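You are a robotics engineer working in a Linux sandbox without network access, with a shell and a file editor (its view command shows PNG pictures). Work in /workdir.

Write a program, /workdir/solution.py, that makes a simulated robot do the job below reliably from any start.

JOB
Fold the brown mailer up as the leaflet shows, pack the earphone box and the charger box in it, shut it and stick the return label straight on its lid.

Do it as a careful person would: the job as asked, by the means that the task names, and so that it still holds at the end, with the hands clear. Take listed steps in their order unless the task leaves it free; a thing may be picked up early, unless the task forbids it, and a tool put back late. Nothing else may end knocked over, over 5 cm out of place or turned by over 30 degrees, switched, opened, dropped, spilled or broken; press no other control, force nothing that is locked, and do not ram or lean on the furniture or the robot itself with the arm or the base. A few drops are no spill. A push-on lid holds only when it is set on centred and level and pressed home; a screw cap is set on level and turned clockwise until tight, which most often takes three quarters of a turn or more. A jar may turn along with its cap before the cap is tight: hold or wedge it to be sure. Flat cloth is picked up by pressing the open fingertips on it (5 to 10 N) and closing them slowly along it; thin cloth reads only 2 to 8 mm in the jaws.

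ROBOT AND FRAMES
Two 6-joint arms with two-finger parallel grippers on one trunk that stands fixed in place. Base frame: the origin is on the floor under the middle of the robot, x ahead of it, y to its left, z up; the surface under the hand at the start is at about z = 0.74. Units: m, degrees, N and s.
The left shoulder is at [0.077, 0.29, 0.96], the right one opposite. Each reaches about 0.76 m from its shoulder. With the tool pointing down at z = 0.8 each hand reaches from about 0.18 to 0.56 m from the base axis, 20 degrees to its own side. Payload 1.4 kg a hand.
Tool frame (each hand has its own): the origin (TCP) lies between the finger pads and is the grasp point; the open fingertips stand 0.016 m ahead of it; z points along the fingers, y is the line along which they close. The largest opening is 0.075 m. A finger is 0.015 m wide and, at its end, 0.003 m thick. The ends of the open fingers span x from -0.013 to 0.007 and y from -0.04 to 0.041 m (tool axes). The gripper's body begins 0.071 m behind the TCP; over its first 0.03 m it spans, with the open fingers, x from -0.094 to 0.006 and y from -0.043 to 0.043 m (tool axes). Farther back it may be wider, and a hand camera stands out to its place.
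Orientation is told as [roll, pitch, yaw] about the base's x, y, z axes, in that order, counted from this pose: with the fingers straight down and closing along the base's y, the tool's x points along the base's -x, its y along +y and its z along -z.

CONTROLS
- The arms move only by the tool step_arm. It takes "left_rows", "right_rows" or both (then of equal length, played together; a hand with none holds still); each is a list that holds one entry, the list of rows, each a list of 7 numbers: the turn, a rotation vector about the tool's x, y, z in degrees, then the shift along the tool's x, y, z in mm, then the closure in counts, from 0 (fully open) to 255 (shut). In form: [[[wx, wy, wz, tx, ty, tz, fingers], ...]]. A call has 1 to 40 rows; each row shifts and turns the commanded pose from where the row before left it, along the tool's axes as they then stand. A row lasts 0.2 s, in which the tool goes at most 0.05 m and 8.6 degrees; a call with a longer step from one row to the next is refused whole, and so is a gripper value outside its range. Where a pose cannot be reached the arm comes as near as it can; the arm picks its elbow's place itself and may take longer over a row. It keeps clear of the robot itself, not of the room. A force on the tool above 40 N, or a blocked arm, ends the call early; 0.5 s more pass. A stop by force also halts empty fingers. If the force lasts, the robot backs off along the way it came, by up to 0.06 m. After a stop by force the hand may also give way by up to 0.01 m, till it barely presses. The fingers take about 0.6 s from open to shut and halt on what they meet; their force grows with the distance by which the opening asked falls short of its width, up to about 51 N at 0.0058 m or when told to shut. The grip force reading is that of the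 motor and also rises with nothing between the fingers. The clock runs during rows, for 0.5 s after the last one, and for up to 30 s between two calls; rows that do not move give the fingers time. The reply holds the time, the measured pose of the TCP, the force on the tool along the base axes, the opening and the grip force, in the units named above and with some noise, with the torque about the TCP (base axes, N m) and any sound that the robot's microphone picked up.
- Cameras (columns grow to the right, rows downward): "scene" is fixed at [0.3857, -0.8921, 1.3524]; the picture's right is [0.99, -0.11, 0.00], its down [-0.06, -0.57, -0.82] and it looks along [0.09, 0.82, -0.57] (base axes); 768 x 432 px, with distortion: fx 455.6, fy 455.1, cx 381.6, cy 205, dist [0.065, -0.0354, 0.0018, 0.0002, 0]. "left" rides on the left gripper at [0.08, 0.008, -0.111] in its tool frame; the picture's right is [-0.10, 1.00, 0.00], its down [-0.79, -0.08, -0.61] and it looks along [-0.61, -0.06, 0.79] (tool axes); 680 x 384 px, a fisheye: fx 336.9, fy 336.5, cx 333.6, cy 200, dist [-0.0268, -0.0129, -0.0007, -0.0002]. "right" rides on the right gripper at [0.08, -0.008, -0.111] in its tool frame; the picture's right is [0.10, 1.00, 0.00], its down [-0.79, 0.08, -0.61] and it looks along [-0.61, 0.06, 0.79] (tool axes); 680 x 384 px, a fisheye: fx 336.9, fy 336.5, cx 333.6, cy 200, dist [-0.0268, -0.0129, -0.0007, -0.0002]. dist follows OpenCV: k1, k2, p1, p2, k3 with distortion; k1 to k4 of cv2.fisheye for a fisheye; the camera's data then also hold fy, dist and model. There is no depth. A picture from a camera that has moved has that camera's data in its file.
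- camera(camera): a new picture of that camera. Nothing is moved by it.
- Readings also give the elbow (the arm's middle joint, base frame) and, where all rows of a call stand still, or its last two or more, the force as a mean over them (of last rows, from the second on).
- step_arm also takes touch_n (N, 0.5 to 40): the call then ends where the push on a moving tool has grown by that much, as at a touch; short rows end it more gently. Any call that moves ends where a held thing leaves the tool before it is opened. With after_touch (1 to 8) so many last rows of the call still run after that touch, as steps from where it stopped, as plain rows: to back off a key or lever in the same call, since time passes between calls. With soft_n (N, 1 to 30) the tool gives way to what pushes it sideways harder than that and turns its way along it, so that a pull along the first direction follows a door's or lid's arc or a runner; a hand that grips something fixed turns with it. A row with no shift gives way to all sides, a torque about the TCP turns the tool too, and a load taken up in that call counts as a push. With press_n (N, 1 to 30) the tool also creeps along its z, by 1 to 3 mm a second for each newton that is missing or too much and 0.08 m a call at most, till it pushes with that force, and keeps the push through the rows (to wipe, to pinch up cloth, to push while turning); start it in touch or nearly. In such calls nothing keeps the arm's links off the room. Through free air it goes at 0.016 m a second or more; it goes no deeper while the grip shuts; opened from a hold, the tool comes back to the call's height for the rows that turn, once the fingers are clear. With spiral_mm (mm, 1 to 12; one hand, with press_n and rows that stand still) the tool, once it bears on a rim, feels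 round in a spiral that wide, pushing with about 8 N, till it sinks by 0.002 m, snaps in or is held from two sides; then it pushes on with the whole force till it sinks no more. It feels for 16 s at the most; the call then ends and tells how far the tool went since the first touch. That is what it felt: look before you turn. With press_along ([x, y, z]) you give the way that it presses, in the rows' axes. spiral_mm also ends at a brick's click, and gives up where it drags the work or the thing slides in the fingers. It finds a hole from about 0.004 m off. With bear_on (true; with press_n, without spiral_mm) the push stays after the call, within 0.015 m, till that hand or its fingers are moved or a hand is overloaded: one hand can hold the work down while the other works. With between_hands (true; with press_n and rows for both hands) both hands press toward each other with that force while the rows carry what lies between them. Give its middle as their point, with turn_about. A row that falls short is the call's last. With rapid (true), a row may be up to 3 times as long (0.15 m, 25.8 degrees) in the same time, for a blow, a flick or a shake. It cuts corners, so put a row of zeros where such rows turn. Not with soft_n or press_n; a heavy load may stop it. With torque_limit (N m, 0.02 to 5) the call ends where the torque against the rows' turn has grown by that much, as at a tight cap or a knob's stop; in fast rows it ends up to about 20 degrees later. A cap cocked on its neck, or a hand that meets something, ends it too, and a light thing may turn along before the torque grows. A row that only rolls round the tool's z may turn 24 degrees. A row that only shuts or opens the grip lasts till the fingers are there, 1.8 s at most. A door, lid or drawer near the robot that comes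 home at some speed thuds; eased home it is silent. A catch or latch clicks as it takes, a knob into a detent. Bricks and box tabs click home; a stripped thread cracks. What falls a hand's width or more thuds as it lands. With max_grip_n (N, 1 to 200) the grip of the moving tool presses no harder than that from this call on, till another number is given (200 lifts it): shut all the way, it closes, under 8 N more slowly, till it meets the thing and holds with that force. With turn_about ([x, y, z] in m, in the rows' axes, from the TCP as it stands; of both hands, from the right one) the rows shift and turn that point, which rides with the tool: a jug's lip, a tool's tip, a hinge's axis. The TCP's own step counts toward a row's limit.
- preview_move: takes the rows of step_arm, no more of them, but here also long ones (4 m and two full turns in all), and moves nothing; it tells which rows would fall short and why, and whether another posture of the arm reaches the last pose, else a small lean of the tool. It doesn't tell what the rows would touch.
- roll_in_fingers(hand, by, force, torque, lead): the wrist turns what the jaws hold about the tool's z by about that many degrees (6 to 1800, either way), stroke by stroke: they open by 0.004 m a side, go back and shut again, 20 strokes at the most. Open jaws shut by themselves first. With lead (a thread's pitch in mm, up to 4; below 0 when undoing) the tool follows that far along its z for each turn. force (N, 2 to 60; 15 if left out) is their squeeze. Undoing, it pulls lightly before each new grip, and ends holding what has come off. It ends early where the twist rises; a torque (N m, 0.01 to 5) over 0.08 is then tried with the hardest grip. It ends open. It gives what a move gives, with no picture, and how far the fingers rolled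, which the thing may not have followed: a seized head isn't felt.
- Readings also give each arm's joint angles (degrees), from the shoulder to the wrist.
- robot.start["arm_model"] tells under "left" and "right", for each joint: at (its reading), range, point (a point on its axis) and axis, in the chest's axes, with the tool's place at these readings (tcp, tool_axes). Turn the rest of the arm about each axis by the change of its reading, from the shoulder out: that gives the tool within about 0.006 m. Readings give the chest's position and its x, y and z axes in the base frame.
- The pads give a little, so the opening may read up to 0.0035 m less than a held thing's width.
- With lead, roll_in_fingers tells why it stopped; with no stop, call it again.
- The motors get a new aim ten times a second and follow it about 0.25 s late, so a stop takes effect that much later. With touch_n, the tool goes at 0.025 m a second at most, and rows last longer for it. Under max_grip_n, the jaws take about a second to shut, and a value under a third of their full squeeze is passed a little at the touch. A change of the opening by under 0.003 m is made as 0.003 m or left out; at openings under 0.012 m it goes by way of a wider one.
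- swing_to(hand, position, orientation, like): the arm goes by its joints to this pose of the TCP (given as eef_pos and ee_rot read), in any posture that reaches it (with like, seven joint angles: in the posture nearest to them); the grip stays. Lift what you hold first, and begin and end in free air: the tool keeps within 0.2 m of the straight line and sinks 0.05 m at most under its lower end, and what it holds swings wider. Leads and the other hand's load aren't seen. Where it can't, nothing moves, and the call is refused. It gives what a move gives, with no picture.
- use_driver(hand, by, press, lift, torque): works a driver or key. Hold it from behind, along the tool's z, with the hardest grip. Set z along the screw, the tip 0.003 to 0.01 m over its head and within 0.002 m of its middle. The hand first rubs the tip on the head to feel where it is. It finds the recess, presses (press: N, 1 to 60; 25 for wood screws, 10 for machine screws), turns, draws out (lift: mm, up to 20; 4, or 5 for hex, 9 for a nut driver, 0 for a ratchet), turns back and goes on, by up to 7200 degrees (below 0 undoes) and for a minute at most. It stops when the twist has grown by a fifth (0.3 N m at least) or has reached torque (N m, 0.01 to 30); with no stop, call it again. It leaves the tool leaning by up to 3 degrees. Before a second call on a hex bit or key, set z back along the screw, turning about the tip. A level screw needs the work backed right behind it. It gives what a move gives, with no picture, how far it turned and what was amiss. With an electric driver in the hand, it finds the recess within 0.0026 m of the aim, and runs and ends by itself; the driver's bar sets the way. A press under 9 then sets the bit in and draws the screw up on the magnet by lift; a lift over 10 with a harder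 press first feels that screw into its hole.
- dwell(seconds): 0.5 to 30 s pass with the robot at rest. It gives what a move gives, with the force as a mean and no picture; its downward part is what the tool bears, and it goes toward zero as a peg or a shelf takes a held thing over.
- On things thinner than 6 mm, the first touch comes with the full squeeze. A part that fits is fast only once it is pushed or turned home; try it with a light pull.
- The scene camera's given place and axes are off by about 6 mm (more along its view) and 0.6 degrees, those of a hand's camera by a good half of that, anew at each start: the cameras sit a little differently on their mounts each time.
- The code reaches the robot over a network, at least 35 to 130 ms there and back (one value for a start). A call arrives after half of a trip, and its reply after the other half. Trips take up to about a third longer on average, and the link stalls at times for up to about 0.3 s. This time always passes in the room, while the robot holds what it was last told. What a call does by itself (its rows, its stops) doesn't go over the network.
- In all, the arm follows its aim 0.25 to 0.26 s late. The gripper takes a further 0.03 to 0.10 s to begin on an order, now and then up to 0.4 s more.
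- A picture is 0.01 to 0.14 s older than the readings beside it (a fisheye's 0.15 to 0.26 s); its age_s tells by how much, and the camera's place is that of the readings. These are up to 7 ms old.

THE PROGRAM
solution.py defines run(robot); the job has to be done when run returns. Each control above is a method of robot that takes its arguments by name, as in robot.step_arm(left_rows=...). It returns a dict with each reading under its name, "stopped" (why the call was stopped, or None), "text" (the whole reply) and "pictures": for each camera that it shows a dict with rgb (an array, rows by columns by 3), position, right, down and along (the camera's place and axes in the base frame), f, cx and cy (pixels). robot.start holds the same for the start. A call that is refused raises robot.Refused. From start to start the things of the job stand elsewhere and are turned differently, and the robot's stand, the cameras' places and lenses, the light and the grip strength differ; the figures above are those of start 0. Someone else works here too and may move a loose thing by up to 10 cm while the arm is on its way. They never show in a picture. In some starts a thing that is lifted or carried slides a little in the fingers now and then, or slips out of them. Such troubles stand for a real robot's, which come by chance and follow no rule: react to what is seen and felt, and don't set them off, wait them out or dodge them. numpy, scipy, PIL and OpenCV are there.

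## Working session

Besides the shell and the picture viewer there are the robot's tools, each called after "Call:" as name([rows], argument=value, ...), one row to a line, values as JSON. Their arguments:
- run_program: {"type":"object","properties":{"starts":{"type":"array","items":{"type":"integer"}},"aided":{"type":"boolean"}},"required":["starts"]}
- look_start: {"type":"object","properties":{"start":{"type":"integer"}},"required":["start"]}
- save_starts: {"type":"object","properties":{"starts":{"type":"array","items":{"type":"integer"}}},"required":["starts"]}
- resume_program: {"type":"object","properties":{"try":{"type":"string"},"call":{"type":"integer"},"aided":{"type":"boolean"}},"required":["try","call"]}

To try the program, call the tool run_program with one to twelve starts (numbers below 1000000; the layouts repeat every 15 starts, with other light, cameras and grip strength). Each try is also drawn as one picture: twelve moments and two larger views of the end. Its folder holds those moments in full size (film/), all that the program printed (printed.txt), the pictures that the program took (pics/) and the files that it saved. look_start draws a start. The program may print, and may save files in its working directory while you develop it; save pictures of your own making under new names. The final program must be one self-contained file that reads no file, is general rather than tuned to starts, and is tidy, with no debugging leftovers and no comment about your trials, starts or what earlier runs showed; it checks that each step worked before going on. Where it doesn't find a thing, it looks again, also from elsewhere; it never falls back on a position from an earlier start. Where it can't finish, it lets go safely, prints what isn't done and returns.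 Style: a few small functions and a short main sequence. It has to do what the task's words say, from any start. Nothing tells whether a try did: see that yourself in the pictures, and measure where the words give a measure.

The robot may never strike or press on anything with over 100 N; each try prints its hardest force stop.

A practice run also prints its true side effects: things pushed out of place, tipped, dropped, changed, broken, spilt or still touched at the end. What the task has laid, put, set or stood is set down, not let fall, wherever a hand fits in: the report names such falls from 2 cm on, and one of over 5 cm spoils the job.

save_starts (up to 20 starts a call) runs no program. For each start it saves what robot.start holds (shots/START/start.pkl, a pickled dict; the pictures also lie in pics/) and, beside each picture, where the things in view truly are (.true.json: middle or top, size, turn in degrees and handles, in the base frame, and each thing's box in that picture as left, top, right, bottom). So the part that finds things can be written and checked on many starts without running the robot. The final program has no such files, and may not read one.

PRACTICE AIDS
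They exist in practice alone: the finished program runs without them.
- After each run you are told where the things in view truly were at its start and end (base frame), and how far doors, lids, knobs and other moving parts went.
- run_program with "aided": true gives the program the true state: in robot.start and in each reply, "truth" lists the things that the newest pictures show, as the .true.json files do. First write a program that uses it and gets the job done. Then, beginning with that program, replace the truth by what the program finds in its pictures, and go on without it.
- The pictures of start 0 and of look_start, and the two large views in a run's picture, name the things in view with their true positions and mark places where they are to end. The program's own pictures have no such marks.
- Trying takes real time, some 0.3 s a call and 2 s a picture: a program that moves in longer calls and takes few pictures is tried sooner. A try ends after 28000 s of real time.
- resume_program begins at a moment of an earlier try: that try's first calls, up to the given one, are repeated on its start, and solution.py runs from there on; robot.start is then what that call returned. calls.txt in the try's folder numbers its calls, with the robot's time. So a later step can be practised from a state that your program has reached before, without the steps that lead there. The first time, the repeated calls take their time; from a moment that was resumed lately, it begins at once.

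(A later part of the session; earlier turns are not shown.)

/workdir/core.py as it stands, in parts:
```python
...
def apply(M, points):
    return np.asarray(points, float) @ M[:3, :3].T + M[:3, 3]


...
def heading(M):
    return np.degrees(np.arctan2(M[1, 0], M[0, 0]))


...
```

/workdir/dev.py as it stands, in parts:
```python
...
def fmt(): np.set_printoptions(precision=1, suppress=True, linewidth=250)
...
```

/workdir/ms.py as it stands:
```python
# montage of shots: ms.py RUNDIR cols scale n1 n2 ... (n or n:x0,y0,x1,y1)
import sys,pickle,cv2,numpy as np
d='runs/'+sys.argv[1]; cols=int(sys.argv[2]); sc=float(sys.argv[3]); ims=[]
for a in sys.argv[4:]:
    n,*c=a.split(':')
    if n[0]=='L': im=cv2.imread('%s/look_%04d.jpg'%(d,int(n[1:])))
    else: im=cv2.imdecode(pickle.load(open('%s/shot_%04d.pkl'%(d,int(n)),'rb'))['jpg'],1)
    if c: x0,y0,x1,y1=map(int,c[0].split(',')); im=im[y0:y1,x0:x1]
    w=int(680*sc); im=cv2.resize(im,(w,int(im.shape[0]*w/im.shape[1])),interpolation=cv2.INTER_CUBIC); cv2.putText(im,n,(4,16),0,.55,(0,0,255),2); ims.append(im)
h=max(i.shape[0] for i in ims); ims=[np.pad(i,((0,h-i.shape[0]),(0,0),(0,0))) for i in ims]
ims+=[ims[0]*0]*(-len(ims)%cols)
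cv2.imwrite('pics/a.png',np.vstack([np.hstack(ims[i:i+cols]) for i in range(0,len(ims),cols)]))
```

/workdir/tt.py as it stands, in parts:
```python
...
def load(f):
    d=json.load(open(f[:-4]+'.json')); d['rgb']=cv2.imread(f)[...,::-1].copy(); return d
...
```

```bash
cd /workdir && awk '/DONE shut the lid/{f=1} f' runs/082_start236/log.txt | cut -c1-240; tail -22 runs/082_start236/trace.txt | cut -c1-150
```

```text
== DONE shut the lid (cpu 3) resume at 523 t 694.4
  525 label grasp right (1, 0) 55 cost 0
  529 find label 0.81 [653. -55.] -83 is [656. -58. 815.] yaw -83.0 tilt 0 z [0.814, 0.816]
at label 535 r tip [-79.  218.9  78. ] goal [-79.  218.8  78.3] F [ 0.7 -1.8  0.3] op 29.4
  535 [ -0.4 -28.9  74.8]
  539 find label 0.18 [683.  39.] -84 is [619. -63. 893.] yaw -83.0 tilt 40 z [0.866, 0.92]
== DONE take the label (cpu 1) resume at 538 t 716.4
look 543 r  121 0.95 d [-5.7 -1.5 -1.6] box [393. -90.] -105 true [394. -96.] -105.0 
  ANG pinned 546 ([0.394, -0.095, 0.741], -105.0, 0) 
  546 is [ 400. -120.  821.] yaw -104.0 tilt 3 z [0.807, 0.836] true [394. -95.] -105.0
  NOTE 548 729.4 ['stopped in row 2 (right hand): the force on the tool passed its limit at 40 N (the readings are from after the stop); the commanded pose is now the measured one']
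!! FAILED 548 a move was stopped ['stick_label:609', 'go:149', 'move:40', 'move:136']
  ANG failed 551 ([0.393, -0.095, 0.741], -105.0, 0) 
== failure resume at 548 t 729.4
DESYNC   562 r tip [ 27.5 -19.  148.1] goal [ 25.7 -17.9 150.2] F [-0.1 -0.4  0.9] op 0.0
look 564 r  121 0.98 d [ 0.3 -3.2  0.2] box [396. -91.] -105 true [397. -96.] -105.0 
  ANG pinned 567 ([0.397, -0.096, 0.741], -105.0, 0) Linner=98 Rinner=99
  567 is [ 391. -118.  808.] yaw -105.0 tilt 2 z [0.806, 0.81] true [397. -96.] -105.0
== DONE stick the label on (cpu 1) resume at 572 t 761.7
look 577 r  117 0.77 d [ 1.6 -6.1 -0.9] box [401. -92.] -105  
  579 stuck 0.95 [24.  -0.7] 3.4 is [ 395. -119.  808.] yaw -105.0 tilt 2 z [0.806, 0.81] 
  NOTE 580 773.9 ['stopped in row 32 (right hand): the force on the tool passed its limit at 40 N (the readings are from after the stop); the commanded pose is now the measured one']
!! FAILED 580 a move was stopped ['smooth_label:631', 'go:149', 'move:40', 'move:136']
  ANG failed 583  
== failure resume at 580 t 773.9
DESYNC   594 r tip [ 89.9  -0.1 147.9] goal [ 90.    0.  149.9] F [ 1.  -0.8 -0.8] op 74.9
look 596 r  109 0.70 d [ 1.2 -1.5  0.6] box [401. -92.] -105  
  598 stuck 0.95 [23.8  0.1] 2.8 is [ 397. -120.  808.] yaw -104.0 tilt 2 z [0.806, 0.81] 
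  NOTE 599 800.8 ['stopped in row 33 (right hand): the force on the tool passed its limit at 40 N (the readings are from after the stop); the commanded pose is now the measured one']
!! FAILED 599 a move was stopped ['smooth_label:631', 'go:149', 'move:40', 'move:136']
  ANG failed 602 ([0.403, -0.099, 0.741], -105.0, 0) 
== failure resume at 599 t 800.8
GAVE UP smooth the label a move was stopped
584 774.9 step move l tip [ 381.7 -204.2  212.6] goal [ 381.6 -204.2  212.6] F [-0.6  1.2  0.5] op 74.9 q [ -5.  -4. 110.  62.  90.  -4.]
585 775.8 step move l tip [ 381.7 -204.2  212.6] goal [ 381.6 -204.2  212.6] F [ 0.8 -0.1 -0.6] op 74.9 q [ -5.  -4. 110.  62.  90.  -4.]
586 777.8 step move l tip [ 378.4 -215.4  305.3] goal [ 378.4 -215.4  306.6] F [-1.6 -1.8 -1.9] op 74.9 q [-5. -3. 88. 84. 90. -4.]
587 779.4 step move l tip [ 380.1 -203.8  214.1] goal [ 381.7 -203.6  213.2] F [0.2 0.7 1.5] op 74.9 q [ -5.  -4. 110.  63.  90.  -4.]
588 780.1 step move r tip [15.8 18.1 71.2] goal [15.3 17.3 71.5] F [ 0.6 -0.3 -0.2] op 0.0 q [ 28.  34.  95.  42.  81. -47.]
589 781.3 step move r tip [15.7 18.1 71.8] goal [15.3 17.3 71.5] F [ 1.9 -1.9  0.1] op 14.1 q [ 28.  34.  95.  42.  81. -47.]
590 783.3 step move r tip [ 32.8  17.3 162.1] goal [ 33.   17.8 164.2] F [ 0.7 -1.3 -1.4] op 14.1 q [ 27.  25.  86.  59.  81. -49.]
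591 787.1 step move r tip [295.5 -17.7 213.8] goal [295.2 -17.7 215.1] F [-0.3  0.3 -0.9] op 74.9 q [-15.  -2. 108.  65.  89. -17.]
592 788.0 step move l tip [ 379.9 -204.1  212.5] goal [ 381.7 -203.6  213.2] F [ 0.5 -1.4  0.3] op 74.9 q [ -5.  -4. 110.  63.  90.  -4.]
593 791.0 step move r tip [ 90.1   0.1 147.9] goal [ 90.    0.  149.9] F [ 1.2 -1.6 -0.2] op 74.9 q [ 19.  13. 107.  49.  75. -56.]
594 791.8 step move r tip [ 89.9  -0.1 147.9] goal [ 90.    0.  149.9] F [ 1.  -0.8 -0.8] op 74.9 q [ 19.  13. 107.  49.  75. -56.]
595 792.5 swin view r tip [ 91.   -0.4 148.4] goal [ 90.    0.  149.9] F [ 0.7 -0.1  0.3] op 74.9 q [ 19.  13. 107.  50.  75. -56.]
597 793.5 step move r tip [ 91.3  -1.3 148.5] goal [ 90.2  -1.  150. ] F [ 1.1 -0.3  0.5] op 74.9 q [ 19.  13. 107.  50.  75. -56.]
599 800.8 step move r tip [14.2 17.8 71.6] goal [ 9.8 21.1 70. ] F [ 0.7 -0.3 -0.7] op 0.0 q [ 29.  34.  95.  42.  81. -48.]
603 801.7 step move l tip [ 381.7 -201.2  212.1] goal [ 381.7 -201.2  212.1] F [ 0.4  0.1 -0.4] op 74.9 q [ -5.  -4. 110.  63.  90.  -4.]
604 802.7 step move l tip [ 381.7 -201.2  212.1] goal [ 381.7 -201.2  212.1] F [0.2 0.9 1. ] op 74.9 q [ -5.  -4. 110.  63.  90.  -4.]
605 804.7 step move l tip [ 379.5 -212.   304.9] goal [ 379.1 -212.4  306.2] F [-0.4 -0.8 -1.8] op 74.9 q [-6. -3. 87. 84. 90. -4.]
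606 806.3 step move l tip [ 383.1 -201.   213.8] goal [ 383.5 -200.3  213.2] F [-0.3 -0.2  1. ] op 74.9 q [ -5.  -4. 110.  62.  90.  -4.]
607 807.0 step move r tip [15.2 18.8 71.2] goal [14.7 18.1 71.5] F [-0.6  1.5  0.1] op 0.0 q [ 28.  34.  95.  42.  81. -48.]
608 808.2 step move r tip [15.4 18.1 71.4] goal [14.7 18.1 71.5] F [-0.9  0.4  0.8] op 14.1 q [ 28.  34.  95.  42.  81. -48.]
609 810.2 step move r tip [ 33.4  18.3 161.8] goal [ 32.3  18.5 164.3] F [-0.6  1.  -0.4] op 14.1 q [ 27.  26.  86.  60.  81. -50.]
610 814.2 step move r tip [296.5 -22.1 213.2] goal [295.1 -20.6 215.2] F [ 0.2 -0.9 -1.2] op 74.9 q [-15.  -2. 108.  65.  89. -17.]
```

```bash
cd /workdir && for n in 234 247; do echo "## $n"; awk '/DONE take the label/{f=1} f' runs/082_start$n/log.txt | cut -c1-170; done; sed -n '/^54[4-8] /p' runs/082_start236/trace.txt | cut -c1-130; sed -n '/^56[2-6] /p;/^598 /p' runs/082_start234/trace.txt | cut -c1-130;  sed -n '/^52[7-9] /p;/^53[01] /p;/^563 /p' runs/082_start247/trace.txt | cut -c1-130; python3 ms.py 082_start236 3 1 546 551 564 579 583 602
```

```text
## 234
== DONE take the label (cpu 1) resume at 557 t 779.0
look 562 r  140 0.95 d [2.4 0.1 0.2] box [370. -58.] -90 true [362. -65.] -90.0 
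  ANG pinned 565 ([0.369, -0.058, 0.741], -90.0, 0) 
  565 is [378. -76. 821.] yaw -90.0 tilt 2 z [0.807, 0.836] true [369. -58.] -90.0
  NOTE 566 791.5 ['stopped in row 2 (right hand): the force on the tool passed its limit at 40 N (the readings are from after the stop); the commanded pose is now the mea
!! FAILED 566 a move was stopped ['stick_label:609', 'go:149', 'move:40', 'move:136']
  ANG failed 569  Rinner=98
== failure resume at 566 t 791.5
DESYNC   580 r tip [ 24.8 -18.1 150.7] goal [ 25.6 -17.6 150.6] F [ 0.8 -0.5  0.9] op 0.0
look 582 r  152 0.93 d [8.2 0.3 1.8] box [372. -51.] -92 true [365. -58.] -91.0 
  ANG pinned 585  
  585 is [362. -76. 808.] yaw -92.0 tilt 2 z [0.806, 0.81] 
== DONE stick the label on (cpu 1) resume at 590 t 826.6
look 594 r  96 0.67 d [-5.3 -5.4 -1.7] box [377. -57.] -92  
  596 stuck 0.95 [19.1 -2.5] 1.6 is [368. -76. 808.] yaw -91.0 tilt 2 z [0.806, 0.81] 
  NOTE 598 840.2 ['stopped in row 7 (right hand): the force on the tool passed its limit at 40 N (the readings are from after the stop); the commanded pose is now the mea
!! FAILED 598 a move was stopped ['smooth_label:631', 'go:149', 'move:40', 'move:136']
  ANG failed 601 ([0.371, -0.058, 0.741], -91.0, 0) 
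== failure resume at 598 t 840.2
DESYNC   612 r tip [ 89.9  -1.2 147.8] goal [ 90.    0.  149.9] F [ 1.  -1.4 -0.3] op 75.0
look 614 r  125 0.72 d [ 1.  -1.   0.7] box [378. -57.] -91  
  616 stuck 0.95 [18.  -1.8] 0.8 is [369. -76. 808.] yaw -91.0 tilt 2 z [0.806, 0.81] 
look 623 r  104 0.65 d [-0.9  1.2 -0. ] box [378. -59.] -91  
  625 stuck 0.95 [18.1 -2.5] 1.4 is [369. -77. 808.] yaw -91.0 tilt 2 z [0.806, 0.81] 
== DONE smooth the label (cpu 2) resume at 626 t 891.6
ALL DONE
## 247
== DONE take the label (cpu 1) resume at 522 t 739.0
look 527 l  145 0.97 d [10.9 -3.2 -1.3] box [398. -82.] -93 true [406. -80.] -94.0 
  ANG pinned 530 ([0.408, -0.086, 0.741], -93.0, 0) flap=88 lid=92
  530 is [ 420. -110.  821.] yaw -93.0 tilt 2 z [0.807, 0.836] true [408. -86.] -93.0
  NOTE 531 752.4 ['stopped in row 2 (left hand): the force on the tool passed its limit at 40 N (the readings are from after the stop); the commanded pose is now the meas
!! FAILED 531 a move was stopped ['stick_label:609', 'go:149', 'move:40', 'move:136']
  ANG failed 534 ([0.405, -0.086, 0.741], -94.0, 0) 
== failure resume at 531 t 752.4
DESYNC   545 l tip [-12.1 -21.1 146. ] goal [-14.2 -17.9 150.3] F [-0.6 -0.4  0.9] op 0.0
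look 547 l  146 0.99 d [5.8 1.6 0.2] box [398. -89.] -94 true [405. -86.] -94.0 
  ANG pinned 550  
  550 is [ 405. -109.  808.] yaw -94.0 tilt 2 z [0.806, 0.81] true [405. -86.] -94.0
== DONE stick the label on (cpu 1) resume at 555 t 788.5
DESYNC   558 r tip [ 91.7   1.4 149.2] goal [ 90.    0.  149.9] F [ 1.  -2.4 -0.1] op 74.2
look 560 r  115 0.75 d [ 7.2 -2.7 -1. ] box [402. -83.] -95 true [414. -87.] -94.0 
  562 stuck 0.95 [23.9  1.9] 2.5 is [ 413. -110.  808.] yaw -94.0 tilt 2 z [0.806, 0.81] true [414. -87.] -94.0
  NOTE 563 802.7 ['stopped in row 17 (right hand): the force on the tool passed its limit at 40 N (the readings are from after the stop); the commanded pose is now the me
!! FAILED 563 a move was stopped ['smooth_label:631', 'go:149', 'move:40', 'move:136']
  ANG failed 566 ([0.416, -0.088, 0.741], -94.0, 0) 
== failure resume at 563 t 802.7
DESYNC   577 r tip [ 90.7   0.2 149.3] goal [ 90.    0.  149.9] F [ 1.4 -1.2 -1. ] op 75.1
look 579 r  117 0.75 d [-0.4 -4.7 -0.1] box [407. -84.] -94  
  581 stuck 0.95 [23.9  1.7] 2.0 is [ 417. -111.  808.] yaw -93.0 tilt 2 z [0.806, 0.81] 
look 587 r  111 0.75 d [-1.   0.5 -0.2] box [407. -86.] -94  
  589 stuck 0.95 [23.9  1.8] 2.3 is [ 417. -112.  808.] yaw -93.0 tilt 2 z [0.806, 0.811] 
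== DONE smooth the label (cpu 2) resume at 590 t 855.5
ALL DONE
544 724.0 step move r tip [ 27.2 -26.3  82.5] goal [ 26. -28.  78.] F [ 0.2 -0.9  3.1] op 0.6 q [ 56.  26. 124.  13. 135. -29.]
545 727.2 step move r tip [ 25.7 -16.1  81.1] goal [ 26. -28.  70.] F [ 3.  -0.1  9.3] op 0.6 q [ 39.  32.  97.  48.  97. -39.]
547 728.5 step move r tip [ 25.7 -22.1  76.1] goal [ 26.  -29.7  70.3] F [ 1.3 -0.2  6.4] op 9.9 q [ 37.  36.  92.  54.  91. -41.]
548 729.4 step move r tip [ 26.1 -25.1  70.8] goal [ 26.  -32.   71.7] F [ 0.  -0.5  3.2] op 25.0 q [ 37.  37.  92.  54.  90. -41.
563 787.3 step move r tip [ 25.4 -25.5  82.3] goal [ 26. -28.  78.] F [ 1.4 -0.8  4.2] op 0.2 q [ 51.  11. 156. -33. 105. -54.]
564 790.5 step move r tip [ 22.  -13.2  84.9] goal [ 26. -28.  70.] F [ 0.4 -1.1 13.1] op 0.2 q [ 34.  17. 119.  26.  72. -52.]
566 791.5 step move r tip [ 23.9 -19.9  73.7] goal [ 26.  -29.7  70.3] F [ 0.3 -0.4  1.5] op 10.3 q [ 34.  19. 119.  27.  72. -52.
598 840.2 step move r tip [ 6.5 26.9 72.2] goal [ 5.1 -9.5 71. ] F [0.2 1.3 0.6] op 0.0 q [ 34.  37.  90.  47.  77. -52.]
528 748.0 step move l tip [-15.1 -27.3  82.6] goal [-14. -28.  78.] F [0.5 0.3 2.8] op 0.3 q [ 65.  34. 114. -18. 113. -48.]
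529 751.3 step move l tip [-18.8 -16.9  83.5] goal [-14. -28.  70.] F [ 2.3 -0.   6.1] op 0.3 q [ 51.  45.  74.  35.  78. -40.]
531 752.4 step move l tip [-16.  -18.   74.8] goal [-14.  -29.7  70.3] F [0.2 0.8 0.5] op 6.1 q [ 51.  46.  74.  35.  78. -40.]
563 802.7 step move r tip [34.6  5.  70.5] goal [ 9.9 22.9 70. ] F [ 0.3 -0.2 -0.2] op 0.0 q [ 28.  32.  98.  41.  78. -57.]
```

View /workdir/pics/a.png

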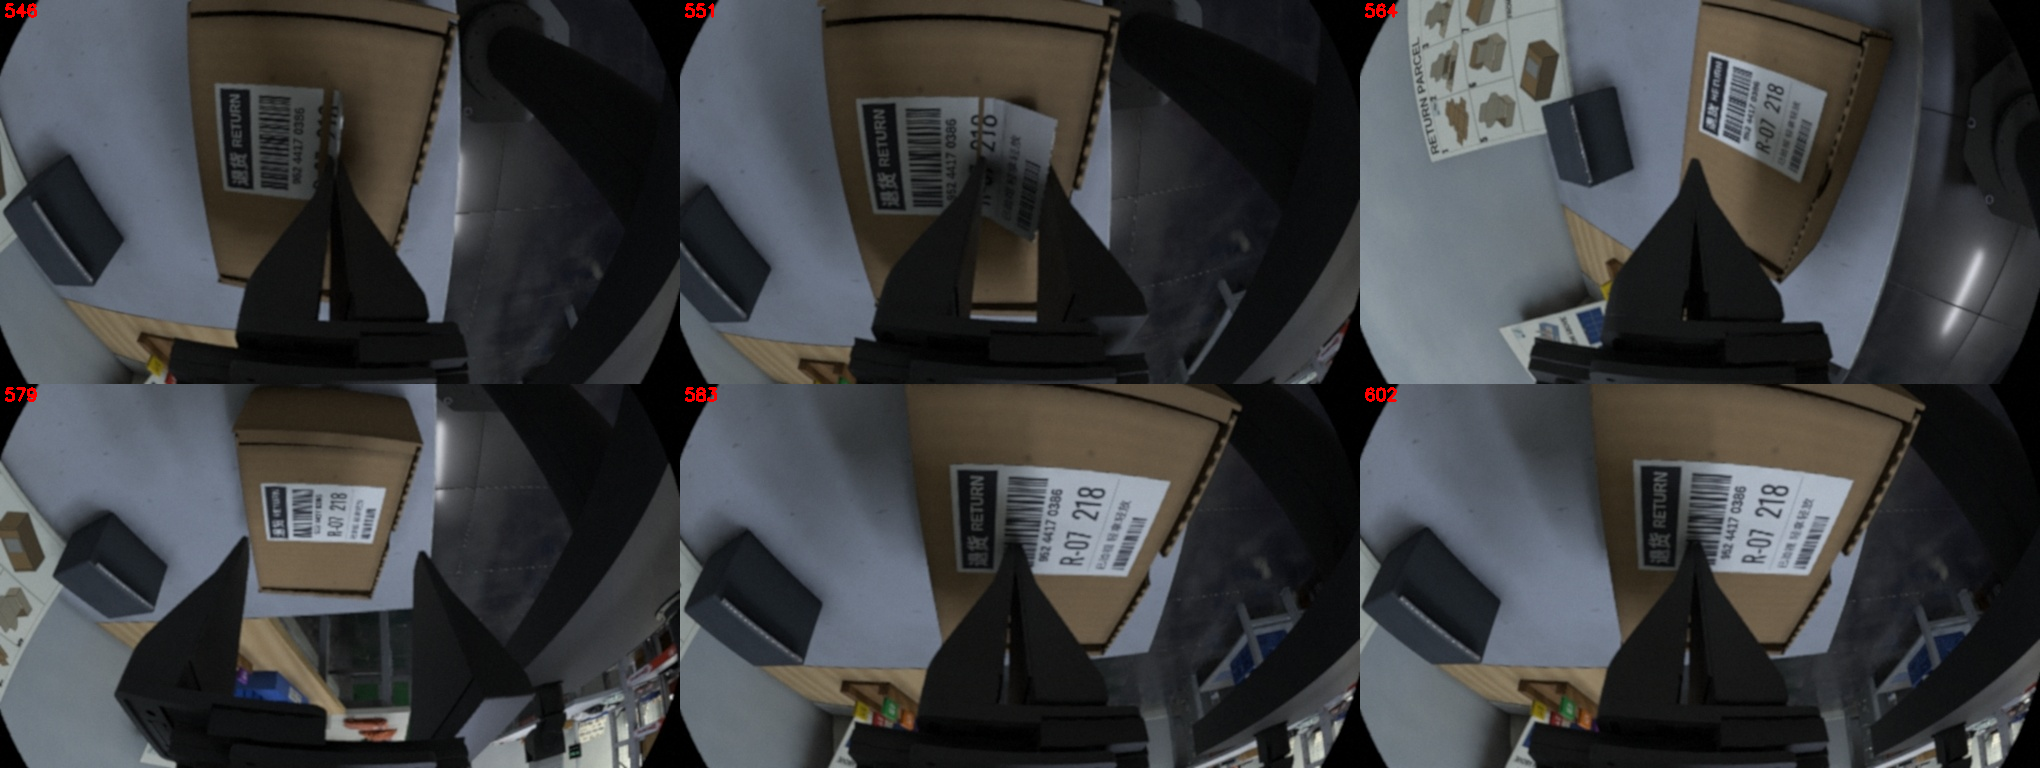

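```bash
cd /workdir && sed -n '/^13[1-5] /p;/^20[6-9] /p;/^21[0-9] /p;/^22[0-9] /p;/^23[0-8] /p' runs/082_start243/trace.txt | cut -c1-150; for d in runs/08[12]*; do echo $d; grep "^over\|level\|hook pitch" $d/log.txt | cut -c1-120 | tr '\n' '|'; echo; grep -A1 "^over" $d/log.txt | grep ANG | cut -c1-100; done; python3 ms.py 082_start243 3 1 208 218 231 235 239 240
```

```text
131 186.8 step move l tip [204.1   0.3  89.8] goal [204.9   0.1  90. ] F [ 2.1 -3.   0.2] op 75.0 q [ 44.  42.  80.  34.  68. -46.]
132 187.6 step move l tip [204.1   0.4  90. ] goal [204.9   0.1  90. ] F [-0.1 -2.9  0.2] op 75.0 q [ 44.  42.  80.  34.  68. -46.]
134 191.7 step move l tip [209.3  -8.7  -3.7] goal [205.   0.   3.] F [ 1.8 -3.8 24.7] op 74.7 q [ 44.  51.  87.  21.  67. -47.]
135 195.7 step move r tip [112.   89.7  46. ] goal [111.   91.2  46.1] F [0.8 0.4 1. ] op 74.5 q [ -5.  43.  87.  53.  91. -90.]
206 292.2 step move r tip [ 41.5 -91.2 110.9] goal [ 40.  -89.9 110.1] F [ 0.2  1.  -0.2] op 75.0 q [ -2.  -4. 133.  50.  75. -87.]
207 293.0 step move r tip [ 41.3 -91.3 110.9] goal [ 40.  -89.9 110.1] F [0.3 0.5 0. ] op 75.0 q [ -2.  -4. 133.  50.  75. -86.]
209 295.9 step move r tip [-18.9 -78.    6.8] goal [-20.  -83.2   7.3] F [ 0.2 -4.1  1.5] op 75.0 q [ 13.  17. 141.  17.  77. -71.]
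210 301.7 step move r tip [-19.3  34.6  30.3] goal [-20.   27.1  35. ] F [ 1.  -3.2  8.7] op 75.0 q [  8.  30. 112.  34.  76. -76.]
211 302.7 step move r tip [-18.7  31.9  25.4] goal [-20.   28.8  32.6] F [-0.5 -2.8 11. ] op 75.0 q [  8.  31. 111.  34.  76. -76.]
212 303.6 step move r tip [-18.2  27.1  19.1] goal [-20.   30.9  29.2] F [-0.7 -3.3 15.4] op 75.0 q [  8.  32. 112.  34.  76. -76.]
213 304.6 step move r tip [-17.3  19.   10.7] goal [-20.   33.1  24.7] F [ 0.6 -2.9 16. ] op 75.0 q [  8.  34. 111.  35.  76. -76.]
214 305.6 step move r tip [-16.1  11.6   4.5] goal [-20.   33.1  24.7] F [-1.  -3.5 13.9] op 75.0 q [  8.  35. 112.  35.  75. -76.]
215 306.6 step move r tip [-15.9  11.5   4. ] goal [-20.   33.1  24.7] F [ 0.1 -2.9 20. ] op 75.0 q [  8.  35. 112.  35.  76. -76.]
216 307.5 step move r tip [-15.9  11.2   3.6] goal [-20.   33.1  24.7] F [ 0.  -2.8 22.4] op 75.0 q [  8.  35. 112.  35.  76. -76.]
217 308.5 step move r tip [-15.8  11.1   3.3] goal [-20.   33.1  24.7] F [ 0.4 -3.7 25. ] op 75.0 q [  8.  35. 112.  35.  76. -76.]
219 313.0 step move r tip [-18.1 -45.7 111.4] goal [-19.9 -43.3 110.3] F [-0.1 -0.8 -0.8] op 75.0 q [ 11.   7. 123.  47.  76. -73.]
220 314.4 step move r tip [119.4 -22.4 127. ] goal [120.  -20.  129.9] F [-0.5 -1.6 -0.4] op 75.0 q [-19.  10. 115.  54.  71. -84.]
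221 315.2 step move r tip [120.  -22.5 126.9] goal [120.  -20.  129.9] F [-0.1 -0.5 -0.2] op 75.0 q [-20.  10. 114.  54.  70. -84.]
223 316.8 step move r tip [117.5 -20.8 127. ] goal [120.  -20.1 129.6] F [-1.1 -2.5 -0.4] op 75.0 q [-18.  22. 100.  59.  70. -90.]
224 317.6 step move r tip [117.6 -20.4 127.1] goal [120.  -20.1 129.6] F [-0.9 -1.5  0. ] op 75.0 q [-18.  22. 100.  59.  70. -90.]
226 322.2 step move r tip [150.3 158.5 100.4] goal [149.9 159.7  99.7] F [-2.9 -4.7 -1.1] op 0.0 q [-20.  63.  39.  61.  63. -14.]
227 323.0 step move r tip [150.8 159.5 100.9] goal [149.9 159.7  99.7] F [-1.4 -2.8  0.1] op 0.0 q [-20.  63.  38.  60.  63. -14.]
229 324.6 step move r tip [ 88.3 234.   67.9] goal [ 89.9 236.8  71.1] F [-1.2 -4.7 -0.2] op 0.0 q [-15.  67.  44.  38.  58.   2.]
230 325.4 step move r tip [ 87.9 233.8  66.6] goal [ 89.9 236.8  71.1] F [-0.9 -1.7  0. ] op 0.0 q [-15.  67.  44.  38.  58.   2.]
232 327.5 step move r tip [ 96.  217.9  14.9] goal [ 90.  227.3  25.4] F [2.2 5.2 0.7] op 0.0 q [-16.  67.  56.  27.  58.   2.]
233 334.2 step move r tip [61.9 26.7 15.3] goal [45.  10.4 35. ] F [0.5 3.  4.2] op 0.0 q [-13.  50.  84.  49.  70. -17.]
234 335.1 step move r tip [68.  16.5  0.4] goal [45.   8.7 32.6] F [-0.6  2.4  1.8] op 0.0 q [-13.  51.  86.  47.  72. -18.]
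236 339.9 step move r tip [ 86.9  97.2 191.8] goal [ 89.9 101.  203.4] F [-0.3 -2.5 -1.6] op 0.0 q [-19.  55.  35.  86.  56. -14.]
237 343.7 step move r tip [190.2   0.4  98.3] goal [190.2   0.2 100.2] F [0.6 1.1 0.4] op 0.0 q [ -31.   39.   81.   71.   62. -111.]
238 344.4 step move r tip [189.9   0.4  98.3] goal [190.2   0.2 100.2] F [ 1.4  1.4 -0.2] op 0.0 q [ -31.   39.   81.   71.   62. -111.]
runs/081_start220
  172 level 33|over 31 6.7 179 r tip [-19.1  -6.1  18.3] goal [-20.   -5.4  26.8] F [-0.4 -1.  28.9] op 74.8|  187 hook pitch 26|  192 level 40|over 13 0.0 193 r tip [47.6 -3.8 36.3] goal [45.   8.7 32.6] F [ 0.8  3.1 17.3] op 0.0|
  ANG  180 ([0.387, -0.219, 0.741], -90.0, 0) back=18 front=157 Lfronte=-55 Rfronte=-55
  ANG  194 ([0.381, -0.219, 0.741], -91.0, 0) back=146 front=92 Lbacke=-18 Lfronte=-33 lid=2 Rbacke=
runs/081_start221
  191 level 34|over 31 6.0 198 r tip [-19.8  -1.2  18.1] goal [-20.   -5.7  27.4] F [ 1.4 -0.1 27.7] op 74.9|  206 hook pitch 21|  211 level 42|over 13 0.0 212 r tip [46.3 -3.1 38. ] goal [45.   8.7 32.6] F [ 2.3  2.8 18.2] op 0.0|
  ANG  199 ([0.372, -0.203, 0.741], -91.0, 0) back=16 front=160 Lfronte=-65 Rfronte=-65
  ANG  213 ([0.367, -0.203, 0.741], -92.0, 0) back=146 front=92 Lbacke=-19 lid=2 Rbacke=-19 Rfronte=
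runs/081_start222
  172 level 33|over 31 4.5 179 r tip [-18.2  -4.8  19.6] goal [-20.   -6.4  28.8] F [ 0.4 -2.5 28.9] op 75.0|  187 hook pitch 16|  192 level 40|over 13 0.0 193 r tip [47.6 -2.6 36.3] goal [45.   8.7 32.6] F [ 1.8  1.4 20. ] op 0.0|
  ANG  180 ([0.342, -0.197, 0.741], -89.0, 0) back=17 front=158 Lfronte=-57 Rfronte=-57
  ANG  194 ([0.339, -0.197, 0.741], -90.0, 0) back=146 front=92 Lbacke=-19 lid=2 Rbacke=-19 Rfronte=
runs/081_start238
  172 level 34|over 31 4.9 179 r tip [-19.5  -3.   20.7] goal [-20.   -6.2  28.4] F [-0.4 -1.1 27.2] op 74.9|  187 hook pitch 16|  192 level 41|over 13 0.0 193 r tip [45.3 -0.2 37.6] goal [45.   8.7 32.6] F [ 1.2  2.5 17.1] op 0.0|
  ANG  180 ([0.348, -0.198, 0.741], -88.0, 0) back=15 front=156 Lfronte=-52 Rfronte=-52
  ANG  194 ([0.344, -0.198, 0.741], -89.0, 0) back=146 front=79 Lbacke=-19 lid=2 Rbacke=-19 Rfronte=
runs/082_start234
  200 level 33|over 31 4.6 207 r tip [-20.6  -3.4  18.5] goal [-20.   -6.3  28.6] F [-0.3 -3.1 28.7] op 75.0|  215 hook pitch 16|  220 level 41|over 13 0.0 221 r tip [47.3  0.2 37.5] goal [45.   8.7 32.6] F [ 1.5  1.5 19.1] op 0.0|
  ANG  208 ([0.336, -0.178, 0.741], -90.0, 0) back=15 front=160 Lfronte=-62 Rfronte=-62
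  ANG  222 ([0.332, -0.178, 0.741], -90.0, 0) back=146 front=92 Lbacke=-20 lid=2 Rbacke=-20 Rfronte=
runs/082_start236
  169 level 34|over 31 5.3 176 r tip [-21.8  -0.2  19.1] goal [-20.  -6.  28.] F [ 0.9 -0.8 28.6] op 74.9|  184 hook pitch 26|  189 level 41|over 13 0.0 190 r tip [44.7 -2.2 37.4] goal [45.   8.7 32.6] F [ 0.6  0.7 16.6] op 0.0|
  ANG  177 ([0.378, -0.203, 0.741], -90.0, 0) back=16 front=159 Lfronte=-60 Rfronte=-60
  ANG  191 ([0.373, -0.203, 0.741], -91.0, 0) back=145 front=92 Lbacke=-17 lid=2 Rbacke=-17 Rfronte=
runs/082_start243
  210 level 30|over 31 21.3 217 r tip [-15.6 -26.3   6.3] goal [-20.   -4.4  24.7] F [ 0.4 -3.7 25. ] op 75.0|  228 hook pitch 36|  233 level 15|over 13 0.0 234 r tip [68.  16.5  0.4] goal [45.   8.7 32.6] F [-0.6  2.4  1.8] op 0.0|
  ANG  218 ([0.406, -0.274, 0.741], -89.0, 0) back=19 front=136 Lfronte=-3 Rfronte=-3
  ANG  235 ([0.383, -0.273, 0.741], -95.0, 0) back=124 lid=3 Rwing=3
runs/082_start247
  186 level 34|over 31 6.0 193 r tip [-19.7  -4.   17.8] goal [-20.   -5.7  27.4] F [ 0.3 -0.7 27.8] op 74.8|  201 hook pitch 21|  206 level 41|over 13 0.0 207 r tip [47.3 -6.  37.2] goal [45.   8.7 32.6] F [ 3.1  2.8 19.6] op 0.0|
  ANG  194 ([0.384, -0.2, 0.741], -90.0, 0) back=16 front=159 Lfronte=-60 Rfronte=-60
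  ANG  208 ([0.378, -0.199, 0.741], -91.0, 0) back=146 front=92 Lbacke=-19 lid=2 Rbacke=-19 Rfronte=
```

View /workdir/pics/a.png

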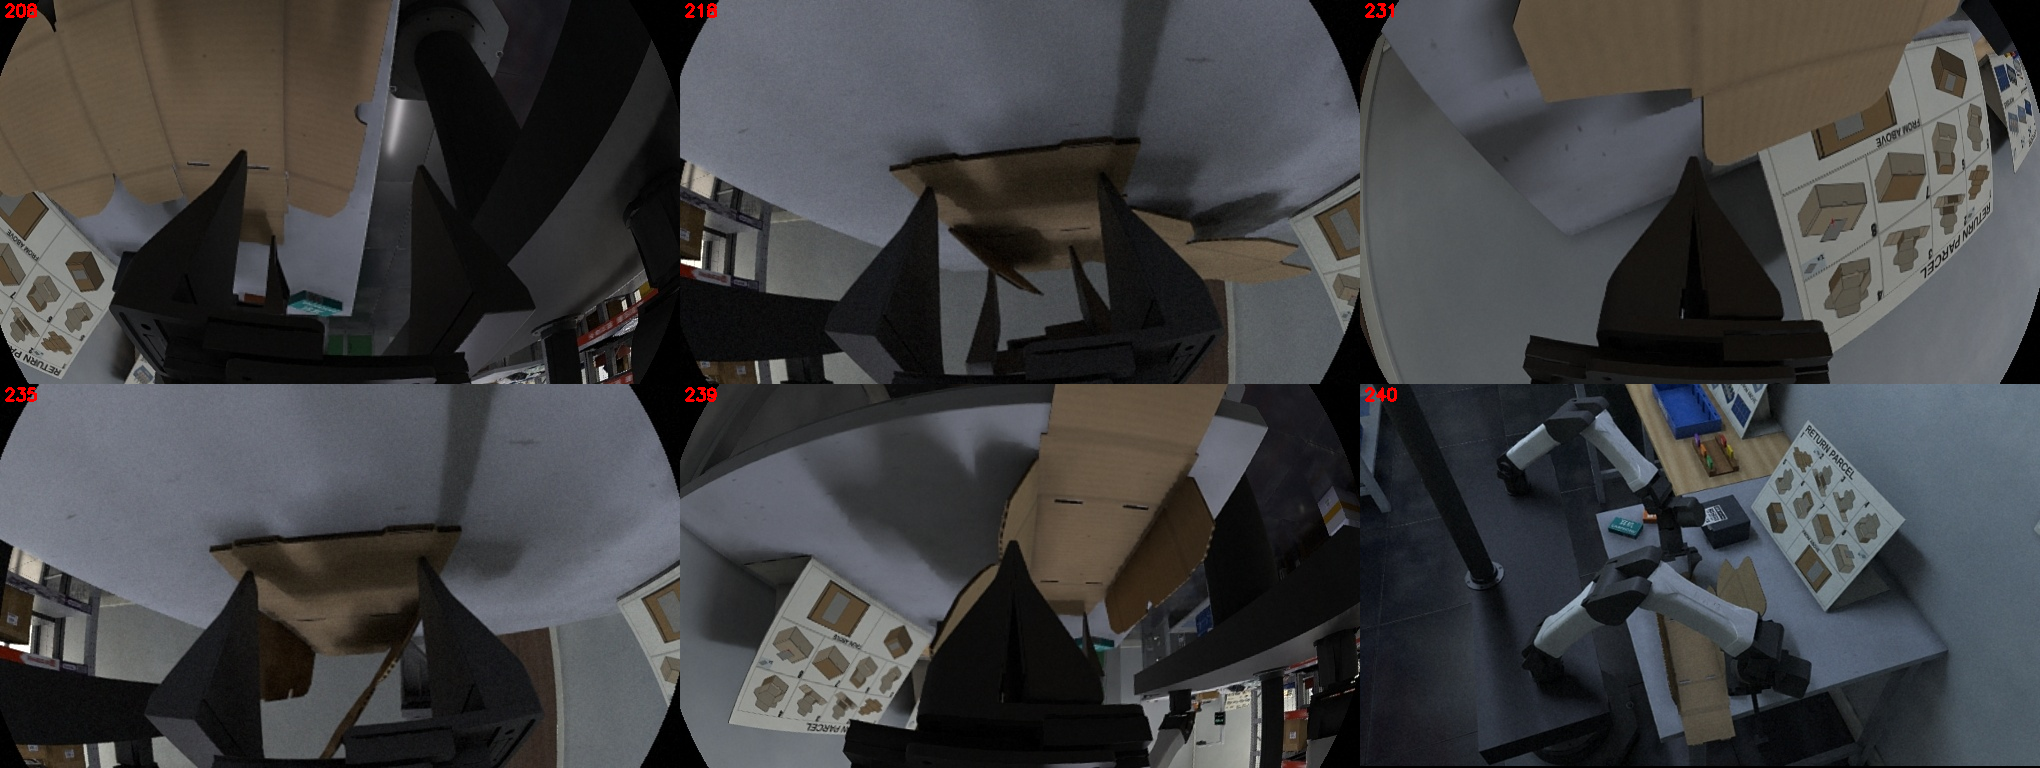

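```bash
cd /workdir && for d in runs/08[012]*; do echo -n "$(basename $d) "; grep " l tip" $d/trace.txt | grep "goal \[20[45]\. .* 3\. *\]\|goal \[20[45].* 2\.9\]" | head -1 | cut -c1-140; done; for d in runs/08[012]*; do echo -n "$(basename $d) "; awk '/DONE crease the front/{f=1} /DONE stand the back/{f=0} f' $d/log.txt | grep -o "true \[[^]]*\] [-0-9.]*" | uniq | tr '\n' ' '; echo; done; grep -h "calibrated" runs/082_start243/log.txt | cut -c1-330
```

```text
080_start223 080_start224 080_start228 080_start232 081_start220 97 136.9 step move l tip [209.5  -8.9  -5.9] goal [205.   0.   3.] F [ 0.2  0.5 23.9] op 74.5 q [ 39.  40. 108.   7.  62. -46.]
081_start221 128 180.4 step move l tip [210.4 -10.4  -7.4] goal [205.   0.   3.] F [-0.1 -2.2 23.8] op 74.9 q [ 38.  38. 111.   8.  63. -46.]
081_start222 116 165.3 step move l tip [215.8  -7.1  -5. ] goal [205.   0.   3.] F [ 2.1 -1.4 27.4] op 74.8 q [ 38.  35. 118.   8.  64. -46.]
081_start238 95 135.2 step move l tip [214.4 -11.1  -6.7] goal [205.   0.   3.] F [-0.7 -1.7 26.6] op 74.9 q [ 40.  34. 121.   3.  64. -45.]
082_start234 127 188.6 step move l tip [213.   -8.1  -5.4] goal [205.   0.   3.] F [-0.6 -1.9 25.2] op 74.8 q [ 36.  33. 123.   5.  60. -52.]
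082_start236 127 178.2 step move l tip [211.8 -10.9  -7.8] goal [205.   0.   3.] F [ 0.2 -1.9 24.5] op 74.2 q [ 38.  38. 112.   8.  63. -46.]
082_start243 134 191.7 step move l tip [209.3  -8.7  -3.7] goal [205.   0.   3.] F [ 1.8 -3.8 24.7] op 74.7 q [ 44.  51.  87.  21.  67. -47.]
082_start247 123 184.1 step move l tip [210.3 -10.   -5.5] goal [205.   0.   3.] F [-1.5 -0.9 25.1] op 74.5 q [ 37.  38. 111.   7.  63. -48.]
080_start223 true [ 344. -199.] -91.0 true [ 348. -199.] -90.0 true [ 344. -200.] -91.0 
080_start224 true [ 385. -172.] -89.0 true [ 388. -172.] -88.0 true [ 384. -172.] -89.0 
080_start228 
080_start232 true [ 370. -200.] -91.0 true [ 387. -200.] -87.0 true [ 378. -200.] -89.0 true [ 380. -199.] -89.0 
081_start220 true [ 380. -219.] -91.0 true [ 387. -219.] -90.0 true [ 381. -219.] -91.0 
081_start221 true [ 367. -203.] -92.0 true [ 372. -203.] -91.0 true [ 368. -203.] -92.0 
081_start222 true [ 337. -197.] -90.0 true [ 342. -197.] -89.0 true [ 339. -197.] -90.0 
081_start238 true [ 341. -198.] -90.0 true [ 347. -198.] -88.0 true [ 344. -198.] -89.0 
082_start234 true [ 331. -178.] -91.0 true [ 336. -178.] -90.0 true [ 332. -178.] -90.0 
082_start236 true [ 373. -203.] -91.0 true [ 378. -203.] -90.0 true [ 373. -203.] -91.0 
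082_start243 true [ 384. -274.] -95.0 true [ 415. -275.] -87.0 true [ 375. -272.] -97.0 true [ 375. -271.] -96.0 true [ 375. -269.] -95.0 
082_start247 true [ 378. -199.] -91.0 true [ 384. -200.] -90.0 true [ 378. -199.] -91.0 
  59 calibrated [1.8 1.2 0.9 1.1 0.8 2.1 2.7 1.2 0.6 0.5 1.  2.8 1.4 3.1 2.5 2.  1.1 1. ] [ 428.4 -148.1] -165.5166780591724 true [ 429. -144.] -165.0 [-1.5 -0.3 -0.9  0.3 -4.4 -0.1] [-0.9 -0.5 -0.7 -0.1 -0.5 -1.7]grep: runs/080_start223/trace.txt: No such file or directory
grep: runs/080_start224/trace.txt: No such file or directory
grep: runs/080_start228/trace.txt: No such file or directory
grep: runs/080_start232/trace.txt: No such file or directory
```

```bash
cd /workdir && python3 - <<'E'
import dev,pickle,glob,numpy as np
from dev import *
fmt()
for d,lo,hi in (('082_start243',134,242),('082_start247',123,215),('082_start236',127,200),('081_start238',95,200),('080_start232',60,260)):
    print(d)
    for f in sorted(glob.glob('runs/%s/state_*.pkl'%d)):
        n=int(f[-8:-4])
        if lo<=n<=hi:
            s=pickle.load(open(f,'rb')); h=s.left
            if h.push.any():
                E=Rotation.from_matrix((h.now@inv(h.goal))[:3,:3]).as_rotvec(degrees=True)
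                B=h.box[:3,:3].T
                print('  state',n,'rot err (box)',B@E,'tips z',h.tip(37.5)[2].round(1),h.tip(-37.5)[2].round(1),'F',B@h.force,'T',(B@h.torque*10).round(1),'yaw %.1f'%heading(h.now))
    for f in sorted(glob.glob('runs/%s/shot_*.pkl'%d)):
        n=int(f[-8:-4]); 
        if lo<=n<=hi:
            p=pickle.load(open(f,'rb'))
            if p['name']=='left':
                M=p['pose']@inv(p['mount']); m=p['truth'].get('brown mailer',{})
                print('  shot',n,apply(M,(0,0,.016))*1000,'y-axis heading %.1f roll %.1f'%(np.degrees(np.arctan2(M[1,1],M[0,1])),np.degrees(np.arcsin(M[2,1]))),m.get('centre'),m.get('yaw'))
E
```

```text
082_start243
  state 173 rot err (box) [-0.7  0.  -0.2] tips z -1.2 -0.3 F [ 0.1  0.9 14.8] T [ 1.1 -1.1 -0.3] yaw 85.8
  state 205 rot err (box) [-0.7  0.1 -0.3] tips z -1.2 -0.3 F [ 1.8 -0.8 15.1] T [ 1.1 -0.8 -0.6] yaw 85.7
  state 225 rot err (box) [-0.6  0.6  1.3] tips z -1.1 -0.2 F [ 0.7  0.4 15.7] T [ 1.  -1.2  0.9] yaw 87.2
  state 242 rot err (box) [-0.7  0.7 -0.5] tips z -1.3 -0.2 F [ 0.4  0.2 16.1] T [ 2.8 -1.2 -0.6] yaw 85.6
  shot 218 [396.4 -74.4 743.7] y-axis heading -3.5 roll -0.6 [0.406, -0.274, 0.741] -89.0
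  shot 235 [393.1 -73.7 743.8] y-axis heading -5.0 roll -0.9 [0.383, -0.273, 0.741] -95.0
  shot 241 [393.  -73.6 743.7] y-axis heading -5.0 roll -0.8 [0.375, -0.272, 0.742] -97.0
082_start247
  state 141 rot err (box) [-1.7  1.  -0.4] tips z -6.7 -4.5 F [ 2.1 -0.5 24. ] T [ 3.6 -0.7  1.4] yaw 90.5
  state 181 rot err (box) [-1.8  1.  -0.8] tips z -7.0 -4.7 F [ 1.2 -1.7 24.6] T [ 3.9 -1.4  0.9] yaw 90.1
  state 198 rot err (box) [-1.7  1.  -0.5] tips z -6.9 -4.6 F [ 0.4 -2.6 24.2] T [ 4.2 -0.7  1.1] yaw 90.4
  state 212 rot err (box) [-1.6  0.9 -1.5] tips z -7.0 -4.9 F [ 1.1 -0.3 23.8] T [ 1.6 -0.9 -1. ] yaw 89.3
  shot 194 [364.5   7.1 740.5] y-axis heading -0.7 roll -1.7 [0.384, -0.2, 0.741] -90.0
  shot 208 [363.7   7.3 740.2] y-axis heading -1.8 roll -1.5 [0.378, -0.199, 0.741] -91.0
082_start236
  state 144 rot err (box) [-1.8  1.6 -0.5] tips z -9.3 -6.9 F [-0.4 -1.9 25.7] T [ 5.8 -1.4  0.9] yaw 90.3
  state 164 rot err (box) [-1.8  1.6 -0.5] tips z -9.2 -6.8 F [ 0.8 -2.4 25.4] T [ 5.3 -1.   1.2] yaw 90.3
  state 181 rot err (box) [-1.7  1.6 -0.2] tips z -9.1 -6.7 F [ 0.2 -1.2 26.2] T [ 5.1 -1.   1.3] yaw 90.6
  state 195 rot err (box) [-1.6  1.5 -1.3] tips z -8.8 -6.7 F [ 0.8 -0.  24.7] T [ 2.3 -1.  -0.7] yaw 89.4
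  shot 177 [363.1   7.7 737.4] y-axis heading -0.5 roll -1.7 [0.378, -0.203, 0.741] -90.0
  shot 191 [362.4   7.9 737.6] y-axis heading -1.7 roll -1.6 [0.373, -0.203, 0.741] -91.0
081_start238
  state 112 rot err (box) [-1.8  1.8 -0.5] tips z -8.0 -5.7 F [ 0.6 -0.8 26.7] T [ 3.5 -0.6  0.4] yaw 91.7
  state 167 rot err (box) [-1.7  1.5 -0.7] tips z -8.0 -5.7 F [ 0.3 -1.1 28. ] T [ 2.6 -0.6 -0.1] yaw 91.4
  state 184 rot err (box) [-1.7  1.7  0.1] tips z -8.0 -5.8 F [-0.9 -1.2 27.6] T [ 3.2 -1.1  0.9] yaw 92.2
  state 198 rot err (box) [-1.6  1.4 -0.7] tips z -7.9 -5.8 F [-0.  -0.3 25.6] T [ 0.5 -0.9 -1. ] yaw 91.4
  shot 180 [323.9  11.8 738.3] y-axis heading 1.2 roll -1.7 [0.348, -0.198, 0.741] -88.0
  shot 194 [323.2  11.8 738.4] y-axis heading 0.3 roll -1.6 [0.344, -0.198, 0.741] -89.0
080_start232
  state 144 rot err (box) [-2.1  1.3 -0.3] tips z -9.5 -6.8 F [ 1.6 -1.4 24.2] T [ 3.8 -0.9  0.9] yaw 90.9
  state 164 rot err (box) [-2.1  1.3 -0.6] tips z -9.3 -6.6 F [ 1.4 -1.  25.9] T [ 3.2 -0.9  0.2] yaw 90.7
  state 184 rot err (box) [-1.9  1.4  0.3] tips z -9.4 -6.8 F [ 0.5 -0.2 24.2] T [ 2.9 -1.1  1.5] yaw 91.4
  state 206 rot err (box) [-2.   1.6 -1.6] tips z -10.1 -7.4 F [ 0.5  0.4 24.9] T [ 2.2 -0.8 -1. ] yaw 89.7
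  shot 60 [415.1 -60.4 862.4] y-axis heading 70.0 roll -19.9 [0.441, -0.231, 0.741] -48.0
  shot 71 [377.9 293.9 969.9] y-axis heading 0.3 roll -0.4 [0.441, -0.231, 0.741] -48.0
  shot 74 [406.  119.8 940.5] y-axis heading 89.9 roll 0.1 [0.441, -0.231, 0.741] -48.0
  shot 79 [350.9 112.4 786.6] y-axis heading -3.2 roll 0.2 [0.441, -0.231, 0.741] -48.0
  shot 82 [351.2 107.4 770.7] y-axis heading -2.9 roll -0.2 [0.441, -0.231, 0.741] -48.0
  shot 92 [434.   91.2 783.3] y-axis heading 59.1 roll -0.0 [0.441, -0.231, 0.741] -48.0
  shot 95 [432.4  91.2 769.4] y-axis heading 59.1 roll -0.0 [0.441, -0.231, 0.741] -48.0
  shot 124 [360.9   2.  830.8] y-axis heading 0.2 roll -0.0 [0.37, -0.2, 0.742] -91.0
  shot 177 [355.5   7.2 738.2] y-axis heading 0.1 roll -2.0 [0.387, -0.2, 0.741] -87.0
  shot 196 [353.7   8.4 737.3] y-axis heading -1.8 roll -2.0 [0.378, -0.2, 0.741] -89.0
  shot 205 [353.8   8.4 737.4] y-axis heading -1.7 roll -2.1 [0.378, -0.2, 0.742] -89.0
  shot 217 [361.   -0.2 834.5] y-axis heading 2.0 roll 0.0 [0.38, -0.199, 0.755] -89.0
  shot 219 [361.   -0.2 834.5] y-axis heading 2.0 roll 0.0 [0.38, -0.199, 0.755] -89.0
  shot 230 [313.3 329.4 954.3] y-axis heading 89.7 roll -0.1 [0.38, -0.199, 0.755] -89.0
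```

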